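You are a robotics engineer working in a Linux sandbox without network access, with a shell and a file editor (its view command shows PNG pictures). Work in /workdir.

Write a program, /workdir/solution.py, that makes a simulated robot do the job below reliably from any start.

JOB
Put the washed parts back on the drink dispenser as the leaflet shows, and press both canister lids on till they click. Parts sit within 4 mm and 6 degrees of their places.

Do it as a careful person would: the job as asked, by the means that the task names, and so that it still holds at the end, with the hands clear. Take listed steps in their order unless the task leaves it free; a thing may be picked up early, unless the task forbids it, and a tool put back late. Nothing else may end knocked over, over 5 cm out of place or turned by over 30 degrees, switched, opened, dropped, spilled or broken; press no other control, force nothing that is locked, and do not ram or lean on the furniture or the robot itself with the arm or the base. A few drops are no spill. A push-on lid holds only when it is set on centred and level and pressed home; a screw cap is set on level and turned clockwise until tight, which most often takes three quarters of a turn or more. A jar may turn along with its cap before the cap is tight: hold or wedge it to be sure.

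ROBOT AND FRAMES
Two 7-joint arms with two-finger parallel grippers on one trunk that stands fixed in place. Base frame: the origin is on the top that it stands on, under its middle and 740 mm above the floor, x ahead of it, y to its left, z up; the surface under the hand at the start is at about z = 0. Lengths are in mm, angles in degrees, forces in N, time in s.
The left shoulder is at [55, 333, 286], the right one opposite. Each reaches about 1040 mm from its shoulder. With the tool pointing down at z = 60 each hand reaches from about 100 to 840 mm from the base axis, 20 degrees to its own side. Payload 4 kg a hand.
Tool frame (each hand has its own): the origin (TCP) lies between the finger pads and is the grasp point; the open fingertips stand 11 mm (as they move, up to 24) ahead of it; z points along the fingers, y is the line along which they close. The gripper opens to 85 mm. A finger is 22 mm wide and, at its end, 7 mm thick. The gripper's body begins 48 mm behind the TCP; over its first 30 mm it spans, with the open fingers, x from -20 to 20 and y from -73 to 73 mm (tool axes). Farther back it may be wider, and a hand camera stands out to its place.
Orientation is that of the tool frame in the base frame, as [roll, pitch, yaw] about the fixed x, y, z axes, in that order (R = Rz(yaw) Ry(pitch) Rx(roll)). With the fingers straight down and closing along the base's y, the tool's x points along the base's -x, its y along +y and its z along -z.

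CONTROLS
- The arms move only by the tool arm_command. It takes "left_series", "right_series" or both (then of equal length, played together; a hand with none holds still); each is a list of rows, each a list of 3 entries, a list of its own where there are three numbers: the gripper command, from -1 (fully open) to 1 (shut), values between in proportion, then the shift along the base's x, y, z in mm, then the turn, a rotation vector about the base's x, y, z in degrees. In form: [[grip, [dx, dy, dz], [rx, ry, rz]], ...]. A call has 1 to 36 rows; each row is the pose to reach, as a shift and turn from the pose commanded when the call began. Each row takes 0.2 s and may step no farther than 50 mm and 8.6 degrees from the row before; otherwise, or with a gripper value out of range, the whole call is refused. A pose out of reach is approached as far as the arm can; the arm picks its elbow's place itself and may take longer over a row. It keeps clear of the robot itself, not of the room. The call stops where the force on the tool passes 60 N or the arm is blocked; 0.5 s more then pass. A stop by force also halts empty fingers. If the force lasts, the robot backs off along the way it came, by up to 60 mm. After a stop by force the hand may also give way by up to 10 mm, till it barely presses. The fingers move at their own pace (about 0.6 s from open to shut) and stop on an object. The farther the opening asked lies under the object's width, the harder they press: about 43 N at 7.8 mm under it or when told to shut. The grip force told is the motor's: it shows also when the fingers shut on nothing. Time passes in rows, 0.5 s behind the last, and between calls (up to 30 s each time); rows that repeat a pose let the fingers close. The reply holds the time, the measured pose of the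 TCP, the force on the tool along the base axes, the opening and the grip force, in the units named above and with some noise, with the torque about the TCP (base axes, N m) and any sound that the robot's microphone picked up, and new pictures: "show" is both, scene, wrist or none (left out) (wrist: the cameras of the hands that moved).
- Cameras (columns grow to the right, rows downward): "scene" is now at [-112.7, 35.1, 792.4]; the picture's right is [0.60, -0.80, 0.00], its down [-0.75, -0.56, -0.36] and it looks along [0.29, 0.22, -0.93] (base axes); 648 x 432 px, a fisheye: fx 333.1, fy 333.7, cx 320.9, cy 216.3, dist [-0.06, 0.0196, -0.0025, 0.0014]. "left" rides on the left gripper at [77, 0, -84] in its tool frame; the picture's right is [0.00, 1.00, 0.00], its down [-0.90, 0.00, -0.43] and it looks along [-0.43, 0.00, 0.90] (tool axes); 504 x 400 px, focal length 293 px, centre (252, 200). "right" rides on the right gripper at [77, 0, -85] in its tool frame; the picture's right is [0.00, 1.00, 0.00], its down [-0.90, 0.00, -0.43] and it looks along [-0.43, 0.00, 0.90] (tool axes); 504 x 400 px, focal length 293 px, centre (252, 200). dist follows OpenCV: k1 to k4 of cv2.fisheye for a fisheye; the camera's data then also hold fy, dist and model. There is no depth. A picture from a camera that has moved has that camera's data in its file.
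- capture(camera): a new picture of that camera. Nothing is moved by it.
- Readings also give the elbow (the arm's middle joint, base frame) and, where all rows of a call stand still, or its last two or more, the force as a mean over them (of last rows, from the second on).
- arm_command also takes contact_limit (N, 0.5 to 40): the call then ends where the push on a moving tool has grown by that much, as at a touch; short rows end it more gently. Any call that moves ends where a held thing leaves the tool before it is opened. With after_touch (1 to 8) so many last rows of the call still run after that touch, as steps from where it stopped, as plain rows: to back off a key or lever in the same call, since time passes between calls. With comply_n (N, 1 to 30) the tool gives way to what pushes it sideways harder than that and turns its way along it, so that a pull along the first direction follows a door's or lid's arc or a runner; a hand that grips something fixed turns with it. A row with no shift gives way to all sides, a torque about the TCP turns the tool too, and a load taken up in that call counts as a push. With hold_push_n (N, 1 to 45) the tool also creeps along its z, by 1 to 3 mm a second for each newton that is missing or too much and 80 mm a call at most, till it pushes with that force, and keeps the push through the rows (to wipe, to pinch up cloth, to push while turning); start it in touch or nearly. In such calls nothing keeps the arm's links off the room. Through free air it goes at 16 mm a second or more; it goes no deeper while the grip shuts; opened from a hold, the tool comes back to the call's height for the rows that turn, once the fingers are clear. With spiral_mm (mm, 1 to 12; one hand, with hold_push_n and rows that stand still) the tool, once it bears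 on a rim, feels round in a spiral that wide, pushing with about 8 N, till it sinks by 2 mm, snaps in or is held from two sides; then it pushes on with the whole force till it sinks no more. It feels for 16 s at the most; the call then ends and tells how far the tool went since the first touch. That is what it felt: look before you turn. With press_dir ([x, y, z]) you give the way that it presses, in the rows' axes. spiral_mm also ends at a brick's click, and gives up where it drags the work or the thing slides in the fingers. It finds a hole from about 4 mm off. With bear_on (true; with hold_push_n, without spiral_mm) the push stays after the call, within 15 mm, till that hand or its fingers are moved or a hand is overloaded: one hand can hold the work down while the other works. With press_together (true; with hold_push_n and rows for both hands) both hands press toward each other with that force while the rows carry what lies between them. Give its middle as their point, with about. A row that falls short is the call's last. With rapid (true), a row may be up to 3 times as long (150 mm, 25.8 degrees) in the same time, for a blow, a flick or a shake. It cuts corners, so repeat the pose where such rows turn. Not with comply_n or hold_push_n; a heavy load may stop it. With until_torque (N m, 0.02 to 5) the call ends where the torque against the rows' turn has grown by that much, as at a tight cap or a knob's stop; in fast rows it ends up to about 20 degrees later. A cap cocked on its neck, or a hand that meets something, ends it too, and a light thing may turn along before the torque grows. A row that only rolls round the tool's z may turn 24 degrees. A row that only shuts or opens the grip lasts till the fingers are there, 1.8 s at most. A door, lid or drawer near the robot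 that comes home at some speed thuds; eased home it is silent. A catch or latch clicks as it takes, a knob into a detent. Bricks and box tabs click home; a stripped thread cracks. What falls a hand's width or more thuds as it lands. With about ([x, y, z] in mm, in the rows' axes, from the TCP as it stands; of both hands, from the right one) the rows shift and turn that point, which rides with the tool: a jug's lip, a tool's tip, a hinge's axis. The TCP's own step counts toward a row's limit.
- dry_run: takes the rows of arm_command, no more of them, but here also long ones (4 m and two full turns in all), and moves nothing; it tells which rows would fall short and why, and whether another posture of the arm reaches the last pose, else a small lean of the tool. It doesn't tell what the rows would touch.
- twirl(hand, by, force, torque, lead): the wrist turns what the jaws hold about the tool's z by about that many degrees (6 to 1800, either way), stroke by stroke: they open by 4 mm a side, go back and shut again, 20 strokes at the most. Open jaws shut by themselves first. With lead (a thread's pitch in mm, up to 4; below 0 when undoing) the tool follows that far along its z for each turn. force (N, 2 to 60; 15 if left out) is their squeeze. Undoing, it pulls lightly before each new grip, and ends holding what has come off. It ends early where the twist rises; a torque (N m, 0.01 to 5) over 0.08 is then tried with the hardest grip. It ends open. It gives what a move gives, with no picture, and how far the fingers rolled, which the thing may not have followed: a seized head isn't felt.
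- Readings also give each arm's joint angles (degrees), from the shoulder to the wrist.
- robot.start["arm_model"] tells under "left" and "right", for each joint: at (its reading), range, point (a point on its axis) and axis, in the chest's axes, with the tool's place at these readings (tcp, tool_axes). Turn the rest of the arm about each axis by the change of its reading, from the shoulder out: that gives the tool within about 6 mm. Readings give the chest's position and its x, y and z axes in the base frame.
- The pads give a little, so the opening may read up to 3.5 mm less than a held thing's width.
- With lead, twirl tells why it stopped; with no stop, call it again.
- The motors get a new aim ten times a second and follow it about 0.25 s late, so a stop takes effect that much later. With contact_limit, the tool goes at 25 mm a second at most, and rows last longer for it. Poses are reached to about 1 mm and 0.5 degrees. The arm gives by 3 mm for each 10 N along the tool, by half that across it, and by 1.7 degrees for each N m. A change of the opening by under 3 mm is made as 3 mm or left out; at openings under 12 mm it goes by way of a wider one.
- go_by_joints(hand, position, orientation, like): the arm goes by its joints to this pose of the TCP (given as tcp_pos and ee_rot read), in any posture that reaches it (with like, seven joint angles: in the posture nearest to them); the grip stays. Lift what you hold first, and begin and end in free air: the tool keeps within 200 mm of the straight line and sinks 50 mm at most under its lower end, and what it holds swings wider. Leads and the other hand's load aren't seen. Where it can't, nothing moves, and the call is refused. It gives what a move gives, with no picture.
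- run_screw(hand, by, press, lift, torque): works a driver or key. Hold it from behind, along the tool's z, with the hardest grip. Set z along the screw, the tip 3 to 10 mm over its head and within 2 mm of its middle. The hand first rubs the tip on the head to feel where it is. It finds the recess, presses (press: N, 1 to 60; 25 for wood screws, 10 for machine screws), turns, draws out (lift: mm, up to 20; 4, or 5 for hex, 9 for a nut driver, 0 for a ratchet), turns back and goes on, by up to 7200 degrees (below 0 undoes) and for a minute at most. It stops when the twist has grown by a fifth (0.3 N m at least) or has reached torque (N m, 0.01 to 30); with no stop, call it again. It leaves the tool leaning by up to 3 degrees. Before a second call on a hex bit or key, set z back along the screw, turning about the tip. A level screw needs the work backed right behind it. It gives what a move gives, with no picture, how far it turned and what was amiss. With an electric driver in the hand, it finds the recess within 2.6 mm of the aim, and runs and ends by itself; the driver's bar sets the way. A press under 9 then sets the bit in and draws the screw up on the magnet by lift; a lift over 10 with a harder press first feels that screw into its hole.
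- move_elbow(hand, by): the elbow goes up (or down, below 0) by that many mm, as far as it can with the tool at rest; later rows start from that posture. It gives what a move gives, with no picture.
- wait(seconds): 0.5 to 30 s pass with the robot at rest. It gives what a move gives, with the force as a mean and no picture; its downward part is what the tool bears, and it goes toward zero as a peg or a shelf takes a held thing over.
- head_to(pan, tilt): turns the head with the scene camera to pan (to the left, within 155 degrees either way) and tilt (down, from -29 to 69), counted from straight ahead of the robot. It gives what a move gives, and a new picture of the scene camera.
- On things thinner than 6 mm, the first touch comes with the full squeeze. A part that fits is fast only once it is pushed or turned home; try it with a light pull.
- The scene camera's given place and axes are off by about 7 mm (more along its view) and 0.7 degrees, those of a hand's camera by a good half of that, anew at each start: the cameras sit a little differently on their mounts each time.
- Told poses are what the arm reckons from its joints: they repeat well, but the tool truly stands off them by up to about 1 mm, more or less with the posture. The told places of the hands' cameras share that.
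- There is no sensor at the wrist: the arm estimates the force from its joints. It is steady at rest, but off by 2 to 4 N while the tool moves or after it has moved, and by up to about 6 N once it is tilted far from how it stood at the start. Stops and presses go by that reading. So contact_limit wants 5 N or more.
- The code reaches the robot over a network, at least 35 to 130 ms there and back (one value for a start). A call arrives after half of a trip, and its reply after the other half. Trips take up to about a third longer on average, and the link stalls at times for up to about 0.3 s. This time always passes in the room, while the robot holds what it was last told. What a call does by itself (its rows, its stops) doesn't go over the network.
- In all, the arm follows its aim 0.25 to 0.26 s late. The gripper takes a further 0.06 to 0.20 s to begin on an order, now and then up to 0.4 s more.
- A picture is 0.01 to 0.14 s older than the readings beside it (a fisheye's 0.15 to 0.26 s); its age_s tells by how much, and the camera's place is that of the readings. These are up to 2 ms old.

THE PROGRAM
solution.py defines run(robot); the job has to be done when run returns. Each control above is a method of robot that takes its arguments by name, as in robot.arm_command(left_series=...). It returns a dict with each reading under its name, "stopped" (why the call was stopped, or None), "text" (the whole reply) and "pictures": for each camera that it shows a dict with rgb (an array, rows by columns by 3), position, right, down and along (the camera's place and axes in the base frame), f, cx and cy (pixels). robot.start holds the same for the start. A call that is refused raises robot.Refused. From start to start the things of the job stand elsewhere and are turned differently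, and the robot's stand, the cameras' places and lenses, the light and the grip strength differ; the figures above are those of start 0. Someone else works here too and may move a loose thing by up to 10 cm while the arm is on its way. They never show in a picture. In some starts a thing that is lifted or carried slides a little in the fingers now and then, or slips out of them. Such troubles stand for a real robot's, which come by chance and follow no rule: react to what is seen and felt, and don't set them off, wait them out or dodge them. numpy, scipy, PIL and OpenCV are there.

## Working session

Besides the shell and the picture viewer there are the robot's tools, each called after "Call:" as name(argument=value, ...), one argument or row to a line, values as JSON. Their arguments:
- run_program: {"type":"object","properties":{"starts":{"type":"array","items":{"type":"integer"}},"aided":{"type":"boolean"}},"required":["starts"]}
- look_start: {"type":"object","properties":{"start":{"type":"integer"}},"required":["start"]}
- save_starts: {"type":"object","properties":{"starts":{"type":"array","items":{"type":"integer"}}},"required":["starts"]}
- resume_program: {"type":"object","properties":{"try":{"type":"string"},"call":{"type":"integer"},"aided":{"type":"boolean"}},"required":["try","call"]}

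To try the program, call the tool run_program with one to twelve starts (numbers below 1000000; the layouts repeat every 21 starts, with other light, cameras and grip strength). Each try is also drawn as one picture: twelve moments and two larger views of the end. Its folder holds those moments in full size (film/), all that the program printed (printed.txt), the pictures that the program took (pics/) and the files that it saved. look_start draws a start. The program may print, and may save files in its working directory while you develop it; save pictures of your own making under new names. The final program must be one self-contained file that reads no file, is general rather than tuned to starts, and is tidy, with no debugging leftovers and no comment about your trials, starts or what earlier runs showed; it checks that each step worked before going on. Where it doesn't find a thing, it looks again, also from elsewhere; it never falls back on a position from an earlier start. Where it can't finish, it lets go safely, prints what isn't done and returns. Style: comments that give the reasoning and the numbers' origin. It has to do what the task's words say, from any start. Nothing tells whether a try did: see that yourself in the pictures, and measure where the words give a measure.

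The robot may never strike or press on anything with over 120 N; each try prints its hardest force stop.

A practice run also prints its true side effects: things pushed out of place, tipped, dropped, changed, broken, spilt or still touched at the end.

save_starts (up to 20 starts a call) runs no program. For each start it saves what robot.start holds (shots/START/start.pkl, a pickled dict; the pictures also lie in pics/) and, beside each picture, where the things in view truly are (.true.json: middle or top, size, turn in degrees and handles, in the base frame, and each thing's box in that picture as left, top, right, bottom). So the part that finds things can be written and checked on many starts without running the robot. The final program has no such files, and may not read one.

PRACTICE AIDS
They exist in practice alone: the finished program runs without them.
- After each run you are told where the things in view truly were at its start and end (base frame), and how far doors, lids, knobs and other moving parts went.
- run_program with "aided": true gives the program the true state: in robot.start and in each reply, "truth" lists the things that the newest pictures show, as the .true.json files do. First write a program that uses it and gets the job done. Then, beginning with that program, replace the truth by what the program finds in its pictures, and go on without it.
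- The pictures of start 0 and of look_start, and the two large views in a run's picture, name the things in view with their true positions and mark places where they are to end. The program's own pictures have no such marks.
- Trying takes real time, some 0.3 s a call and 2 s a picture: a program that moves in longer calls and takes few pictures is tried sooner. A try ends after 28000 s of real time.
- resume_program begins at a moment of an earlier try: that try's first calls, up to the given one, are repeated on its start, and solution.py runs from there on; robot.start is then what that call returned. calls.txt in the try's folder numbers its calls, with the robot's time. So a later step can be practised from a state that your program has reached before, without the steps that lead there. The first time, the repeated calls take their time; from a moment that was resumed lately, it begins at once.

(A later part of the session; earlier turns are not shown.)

View /workdir/v/a.png

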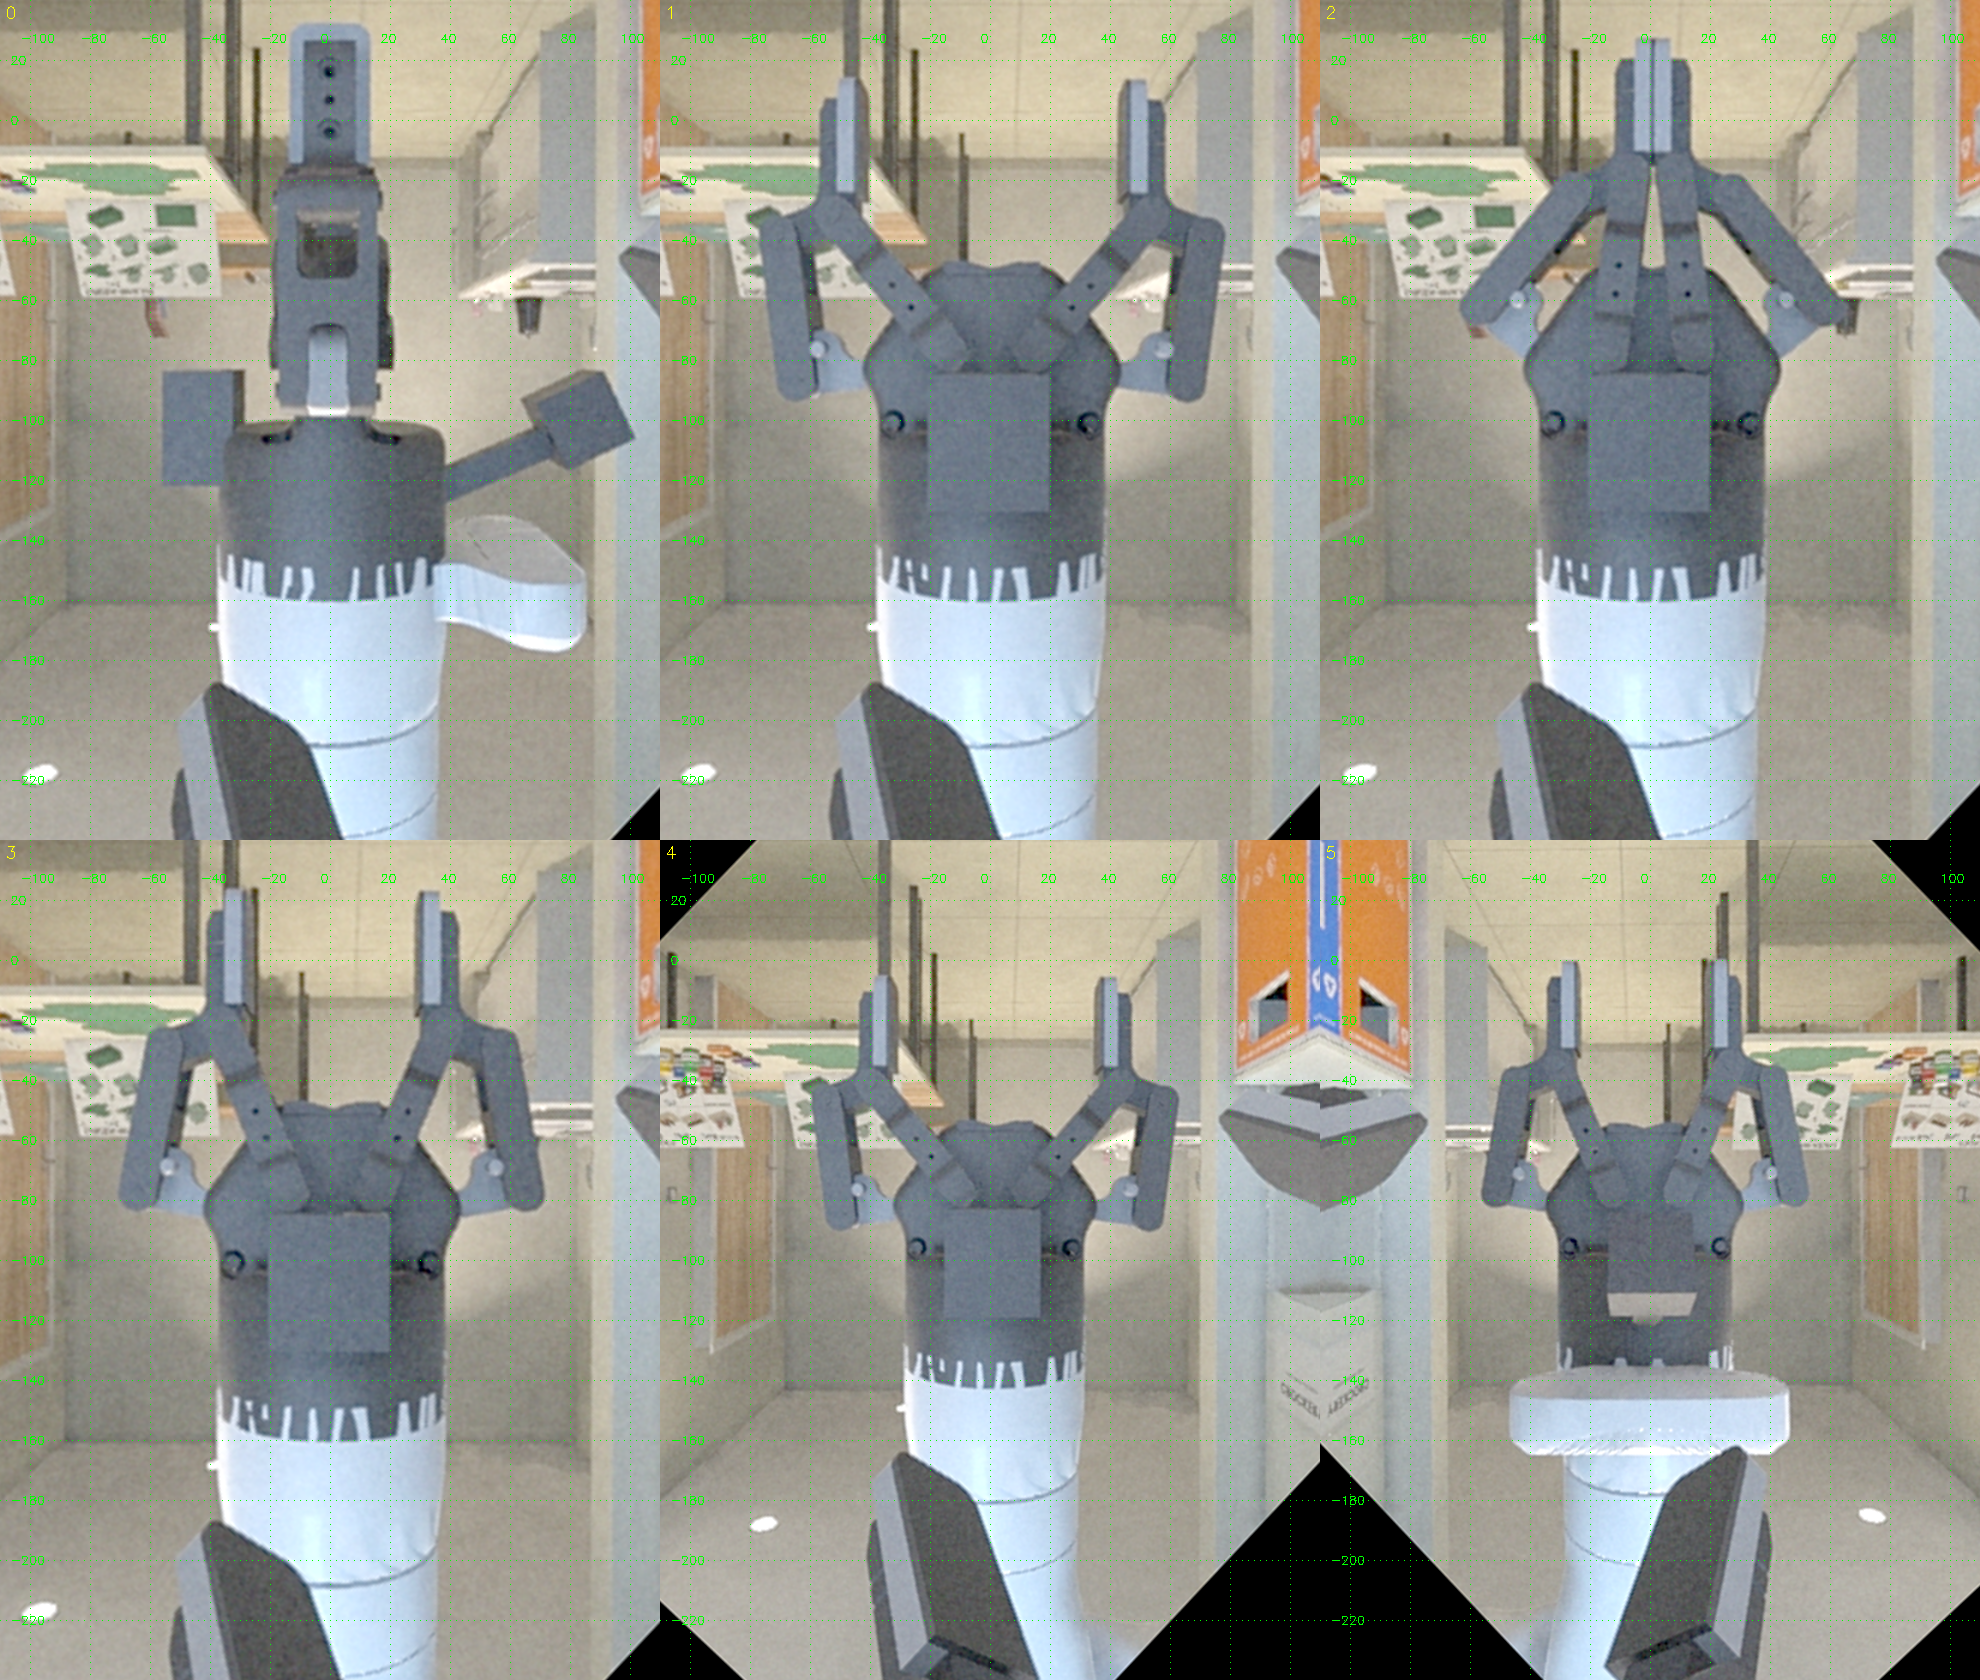

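View /workdir/v/b.png

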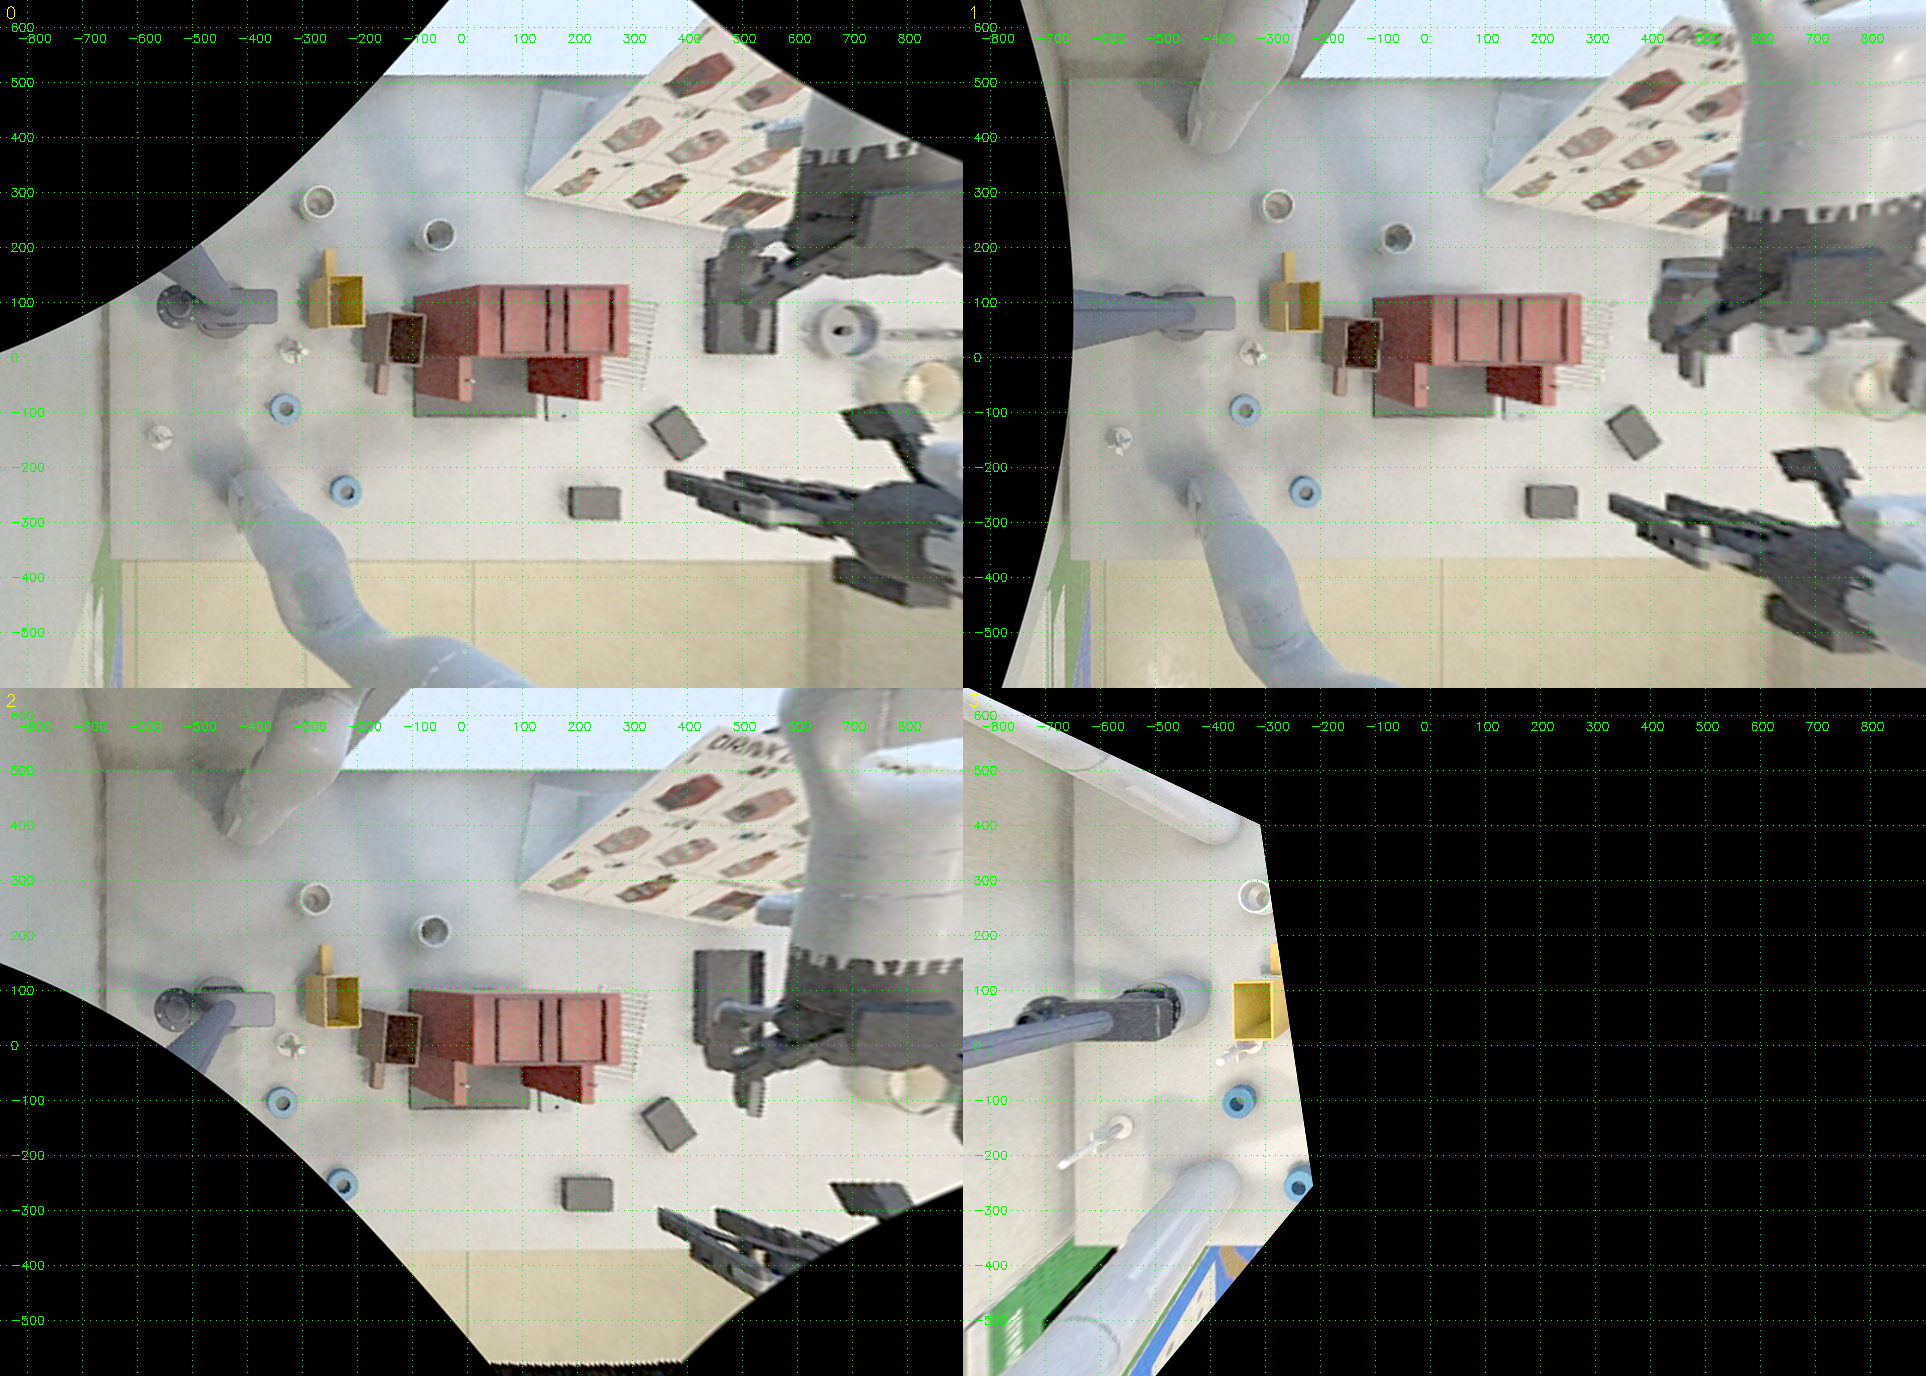

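```bash
cd /workdir; ls; cat kin.py; cat vis.py
```

```text
cal.pkl
dims.json
explib.py
kin.py
meas.py
mont.py
pics
pk.py
runs
shots
solution.py
start0
v
vis.py
import numpy as np, cv2, json, pickle, os, time
from scipy.spatial.transform import Rotation as Rot
np.set_printoptions(precision=1,suppress=True,linewidth=200)
def rot(axis, deg):
    a=np.radians(np.asarray(deg,float)); c,s=np.cos(a),np.sin(a)
    i,j=((1,2),(2,0),(0,1))[axis]
    R=np.zeros(a.shape+(3,3)); R[...,axis,axis]=1
    R[...,i,i]=c;R[...,j,j]=c;R[...,i,j]=-s;R[...,j,i]=s
    return R
def pose(R=np.eye(3),p=(0,0,0)):
    R=np.asarray(R,float);p=np.asarray(p,float)
    T=np.zeros(np.broadcast_shapes(R.shape[:-2],p.shape[:-1])+(4,4));T[...,:3,:3]=R;T[...,:3,3]=p;T[...,3,3]=1
    return T
inv=np.linalg.inv
def wrap(a): return (a+180)%360-180
class Arm:
    def __init__(s,start,h):
        m=start['arm_model'][h]; ch=np.array(start['chest position'])
        P=np.array(m['point']+[m['tcp']])+ch; A=np.array(m['axis'])
        for i in range(7):
            R=Rot.from_rotvec(-A[i]/np.linalg.norm(A[i])*np.radians(m['at'][i])).as_matrix()
            P[i+1:]=(P[i+1:]-P[i])@R.T+P[i]; A[i+1:]=A[i+1:]@R.T
        s.sign=np.sign(A[:,1]+A[:,2]); s.S=np.array([P[0,0],P[0,1],P[1,2]])
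        s.a=P[2,1]-P[0,1]; s.b=P[6,1]-P[2,1]
        s.L1=P[3,2]-P[1,2]; s.L2=P[5,2]-P[3,2]; s.L3=P[7,2]-P[5,2]
        s.lo,s.hi=np.array(m['range']).T
    def fk(s,q):
        t=np.asarray(q,float)*s.sign
        R2=rot(2,t[...,0])@rot(1,t[...,1]); R4=R2@rot(2,t[...,2])@rot(1,t[...,3])
        R=R4@rot(2,t[...,4])@rot(1,t[...,5])@rot(2,t[...,6]+180)
        E=s.S+R2@[0,s.a,s.L1]; W=E+R4@[0,s.b,s.L2]
        return pose(R,W+R[...,2]*s.L3),E,W
    def ik(s,T,t3,flip=False):
        d=T[...,:3,3]-T[...,:3,2]*s.L3-s.S
        t3=np.broadcast_to(t3,d.shape[:-1]); c3,s3=np.cos(np.radians(t3)),np.sin(np.radians(t3))
        A,B=2*s.L1*s.L2,2*s.a*s.L2*s3
        C=(d**2).sum(-1)-s.a**2-s.b**2-s.L1**2-s.L2**2-2*s.a*s.b*c3
        with np.errstate(invalid='ignore'):
            t4=np.arctan2(B,A)+np.arccos(C/np.hypot(A,B))
            vx=s.L2*np.sin(t4)*c3-s.b*s3; vy=s.a+s.L2*np.sin(t4)*s3+s.b*c3; vz=s.L1+s.L2*np.cos(t4)
            r=np.sqrt(d[...,0]**2+d[...,1]**2-vy**2)
        t2=np.degrees(np.arctan2(r,d[...,2])-np.arctan2(vx,vz)); t1=np.degrees(np.arctan2(d[...,1],d[...,0])-np.arctan2(vy,r)); t4=np.degrees(t4)
        M=np.swapaxes(rot(2,t1)@rot(1,t2)@rot(2,t3)@rot(1,t4),-1,-2)@T[...,:3,:3]
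        k=np.where((M[...,0,2]>=0)!=flip,1,-1)
        t5=np.degrees(np.arctan2(k*M[...,1,2],k*M[...,0,2])); t6=k*np.degrees(np.arccos(np.clip(M[...,2,2],-1,1)))
        t7=np.degrees(np.arctan2(k*M[...,2,1],-k*M[...,2,0]))-180
        return wrap(np.stack([t1,t2,t3,t4,t5,t6,t7],-1)*s.sign)
    def margin(s,q): return np.nan_to_num(np.minimum(q-s.lo,s.hi-q).min(-1),nan=-99)
CAM=pose(np.array([[0,1,0],[-0.9023,0,-0.4311],[-0.4311,0,0.9023]]).T,[77,0,-84.5])
def tool_of(r,h): return pose(Rot.from_euler('xyz',r[h+'_ee_rot'],degrees=True).as_matrix(),r[h+'_tcp_pos'])
class X:
    def __init__(s,robot):
        s.r=robot; s.last=robot.start; s.arm={h:Arm(robot.start,h) for h in ('left','right')}; s.n=0; s.g={'left':-1,'right':-1}
    def q(s,h): return np.array(s.last[h+'_joint angles'])
    def goq(s,h,q):
        T=s.arm[h].fk(q)[0]; t0=s.last['time']; q0=s.q(h)
        try: s.last=s.r.go_by_joints(hand=h,position=T[:3,3].tolist(),orientation=Rot.from_matrix(T[:3,:3]).as_euler('xyz',degrees=True).tolist(),like=np.asarray(q).tolist())
        except s.r.Refused as e:
            print('REFUSED',h,q0,q,e); return False
        print('goq',h,q,'dq',np.abs(q-q0).max().round(),'err',s.q(h)-q,np.array(s.last[h+'_tcp_pos'])-T[:3,3],'t %.1f'%(s.last['time']-t0),s.last['stopped'])
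        return True
    def path(s,h,q,zmin=200):
        q0=s.q(h); n=int(np.ceil(np.abs(q-q0)[:6].max()/60+1e-6))
        for k in range(1,n+1):
            if not s.goq(h,q0+(q-q0)*k/n): return False
        return True
    def best(s,h,Ts,t3s=(0,-25,25)):
        a=s.arm[h]; Q=np.concatenate([a.ik(Ts,t3) for t3 in t3s]); TT=np.concatenate([Ts]*len(t3s))
        c=np.abs(Q-s.q(h))[:,6]*0.05+np.abs(Q[:,2])*0.2+np.degrees(np.arccos(-TT[:,2,2]))+np.where(a.margin(Q)>6,0,1e4)
        i=np.nanargmin(np.nan_to_num(c,nan=1e5))
        return Q[i] if c[i]<1e4 else None
    def go(s,h,T):
        q=s.best(h,T[None])
        if q is None: print('no ik',h,T[:3,3]); return False
        return s.path(h,q)
    def rel(s,h,d,g=None,n=None,**kw):
        if g is not None: s.g[h]=g
        n=n or int(np.linalg.norm(d)//40+1)
        rows=[[s.g[h],(np.array(d)*k/n).tolist(),[0,0,0]] for k in range(1,n+1)]
        s.last=s.r.arm_command(**{h+'_series':rows+[rows[-1]]},show='none',**kw); return s.last
    def views(s,campos,target,rolls=np.arange(0,360,15)):
        a=np.array(target,float)-campos; a/=np.linalg.norm(a)
        dn=np.array([1.,0.01,0.5]); dn-=a*(a@dn); dn/=np.linalg.norm(dn)
        C=np.array([np.cross(dn,a),dn,a]).T@rot(2,rolls)
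        return pose(C,campos)@inv(CAM)
    def look(s,h,campos,target,name=None,rolls=np.arange(0,360,15)):
        q=s.best(h,s.views(np.array(campos,float),target,rolls))
        if q is None: print('no view',h,campos,name); return
        if s.path(h,q): return s.snap(h,name)
    def snap(s,h,name=None):
        r=s.r.capture(camera=h); pic=r['pictures'][h]
        s.n+=1
        pickle.dump({'pic':pic,'cam':h,'truth':r.get('truth'),'r':{k:v for k,v in s.last.items() if k!='pictures'}},open(f'p{s.n:03d}_{name or h}.pkl','wb'))
        return pic
DOWN=np.diag([-1.,1,-1])
def down(p,yaw=0): return pose(rot(2,yaw)@DOWN,p)
def sph(az,el): return np.array([np.cos(np.radians(az))*np.cos(np.radians(el)),np.sin(np.radians(az))*np.cos(np.radians(el)),np.sin(np.radians(el))])
from kin import *
def within(o,xy,m=0):
    d=xy-o[:2]
    if len(o)==3: return np.hypot(d[...,0],d[...,1])<o[2]+m
    return (np.abs(d[...,0])<o[2]/2+m)&(np.abs(d[...,1])<o[3]/2+m)
class Shape:
    def __init__(s,solids,step=4.0,counts=None):
        s.solids=[(z0,z1,np.array(o,float),[np.array(h,float) for h in holes]) for z0,z1,o,*holes in solids]
        P=[];T=[];s.rounds=[]; s.counts=[]; it=iter(counts or [])
        def cnt(L,m=2):
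            n=next(it) if counts else max(m,int(L/step)); s.counts.append(n); return (np.arange(n)+.5)/n
        for z0,z1,o,holes in s.solids:
            for c in [o]+holes:
                if len(c)==3:
                    a=cnt(2*np.pi*c[2],12)*2*np.pi
                    for z in (z0,z1):
                        P.append(np.c_[c[0]+c[2]*np.cos(a),c[1]+c[2]*np.sin(a),a*0+z]);T.append(np.c_[-np.sin(a),np.cos(a),a*0])
                    if c is o: s.rounds.append((c,z0+cnt(z1-z0)*(z1-z0)))
                else:
                    K=c[:2]+np.array([[-1,-1],[1,-1],[1,1],[-1,1]])*c[2:]/2
                    for i in range(4):
                        for A,B in (((*K[i],z0),(*K[i-1],z0)),((*K[i],z1),(*K[i-1],z1)),((*K[i],z0),(*K[i],z1))):
                            A=np.array(A);d=B-A;L=np.linalg.norm(d);u=cnt(L)[:,None]
                            P.append(A+u*d);T.append(u*0+d/L)
        s.P=np.concatenate(P);s.T=np.concatenate(T)
        U=np.where(np.abs(s.T[:,2:])>.5,[1.,0,0],[0,0,1.]);V=np.cross(s.T,U)
        n=sum(s.inside(s.P+0.4*(a*U+b*V)).astype(int) for a in (-1,1) for b in (-1,1))
        s.real=n%2==1
    def inside(s,P):
        r=np.zeros(len(P),bool)
        for z0,z1,o,holes in s.solids:
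            m=(P[:,2]>z0)&(P[:,2]<z1)&within(o,P[:,:2])
            for h in holes: m&=~within(h,P[:,:2])
            r|=m
        return r
    def hides(s,P,eye,m=-0.12):
        D=eye-P; D=np.where(np.abs(D)<1e-9,1e-9,D); r=np.zeros(len(P),bool)
        for z0,z1,o,holes in s.solids:
            a,b=(z0-m-P[:,2])/D[:,2],(z1+m-P[:,2])/D[:,2]
            t0,t1=np.maximum(np.minimum(a,b),0),np.minimum(np.maximum(a,b),1)
            p=P[:,:2]-o[:2];d=D[:,:2]
            if len(o)==3:
                dd=(d*d).sum(1);mid=-(p*d).sum(1)/dd
                half=np.sqrt(np.maximum(mid**2-((p*p).sum(1)-(o[2]+m)**2)/dd,0))
                t0,t1=np.maximum(t0,mid-half),np.minimum(t1,mid+half)
            else:
                a,b=(-o[2:]/2-m-p)/d,(o[2:]/2+m-p)/d
                t0,t1=np.maximum(t0,np.minimum(a,b).max(1)),np.minimum(t1,np.maximum(a,b).min(1))
            hit=t1>t0
            for h in holes: hit&=~(within(h,P[:,:2]+t0[:,None]*d,-m)&within(h,P[:,:2]+t1[:,None]*d,-m))
            r|=hit
        return r
    def all_edges(s,eye):
        P=[s.P];T=[s.T]
        for c,z in s.rounds:
            d=eye[:2]-c[:2];a=np.arctan2(d[1],d[0]);b=np.arccos(min(1,c[2]/np.hypot(*d)))
            for k in (a-b,a+b):
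                P.append(np.c_[z*0+c[0]+c[2]*np.cos(k),z*0+c[1]+c[2]*np.sin(k),z]);T.append(np.c_[z*0,z*0,z*0+1])
        return np.concatenate(P),np.concatenate(T)
    def visible(s,eye):
        P,T=s.all_edges(eye); ok=np.ones(len(P),bool); ok[:len(s.real)]=s.real
        return ok&~s.hides(P,eye)
def app(T,P): return P@T[:3,:3].T+T[:3,3]
def nudge(v): return pose(Rot.from_rotvec(v[3:6],degrees=True).as_matrix(),v[:3])
class View:
    def __init__(s,pic,cam=None):
        s.rgb=pic['rgb']; s.cam=cam; s.f=pic['f']; s.c=np.array([pic['cx'],pic['cy']]); s.dist=pic.get('dist')
        s.T0=pose(Rot.from_matrix(np.array([pic['right'],pic['down'],pic['along']]).T).as_matrix(),pic['position'])
        s.img=np.sqrt(cv2.GaussianBlur(s.rgb.astype(np.float32),(0,0),0.7)/np.percentile(s.rgb,90)+0.02).astype(np.float32)
        s.free=np.ones(s.rgb.shape[:2],np.float32)
    def proj(s,P,k):
        C=app(inv(s.T0@nudge(k)),P); x=C[:,:2]/np.maximum(C[:,2:],1)
        if s.dist is not None:
            r=np.linalg.norm(C[:,:2],axis=1,keepdims=True);th=np.arctan2(r,C[:,2:])
            x=C[:,:2]/r*th*(1+sum(d*th**(2*i+2) for i,d in enumerate(s.dist)))
        if len(k)>6: x=x*(1+k[6]/100+k[7]/100*np.minimum((x*x).sum(1,keepdims=True),2))+k[8:10]/s.f
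        return x*s.f+s.c-0.5
def samp(img,uv): return cv2.remap(img,uv[...,0].astype(np.float32),uv[...,1].astype(np.float32),cv2.INTER_LINEAR,borderMode=cv2.BORDER_CONSTANT)
def match(v,uv,n,sig):
    L=int(2.5*sig+2); o=np.arange(-L,L+.1,.5); t=n[:,::-1]*[1,-1]
    pr=sum(samp(v.img,uv[:,None]+o[:,None]*n[:,None]+k*t[:,None]) for k in (-1.5,0,1.5))/3
    g=np.linalg.norm(pr[:,2:]-pr[:,:-2],axis=2); o=o[1:-1]
    pk=(g[:,1:-1]>=g[:,2:])&(g[:,1:-1]>g[:,:-2])
    sc=pk*(g/(g+0.05))[:,1:-1]*np.exp(-.5*(o[1:-1]/sig)**2)
    i=sc.argmax(1)+1; r=np.arange(len(i)); a,b,c=g[r,i-1],g[r,i],g[r,i+1]
    d=o[i]+.25*(a-c)/np.minimum(a-2*b+c,-1e-6)
    return d,(b/(b+0.05))*(sc.max(1)>0.01)
```

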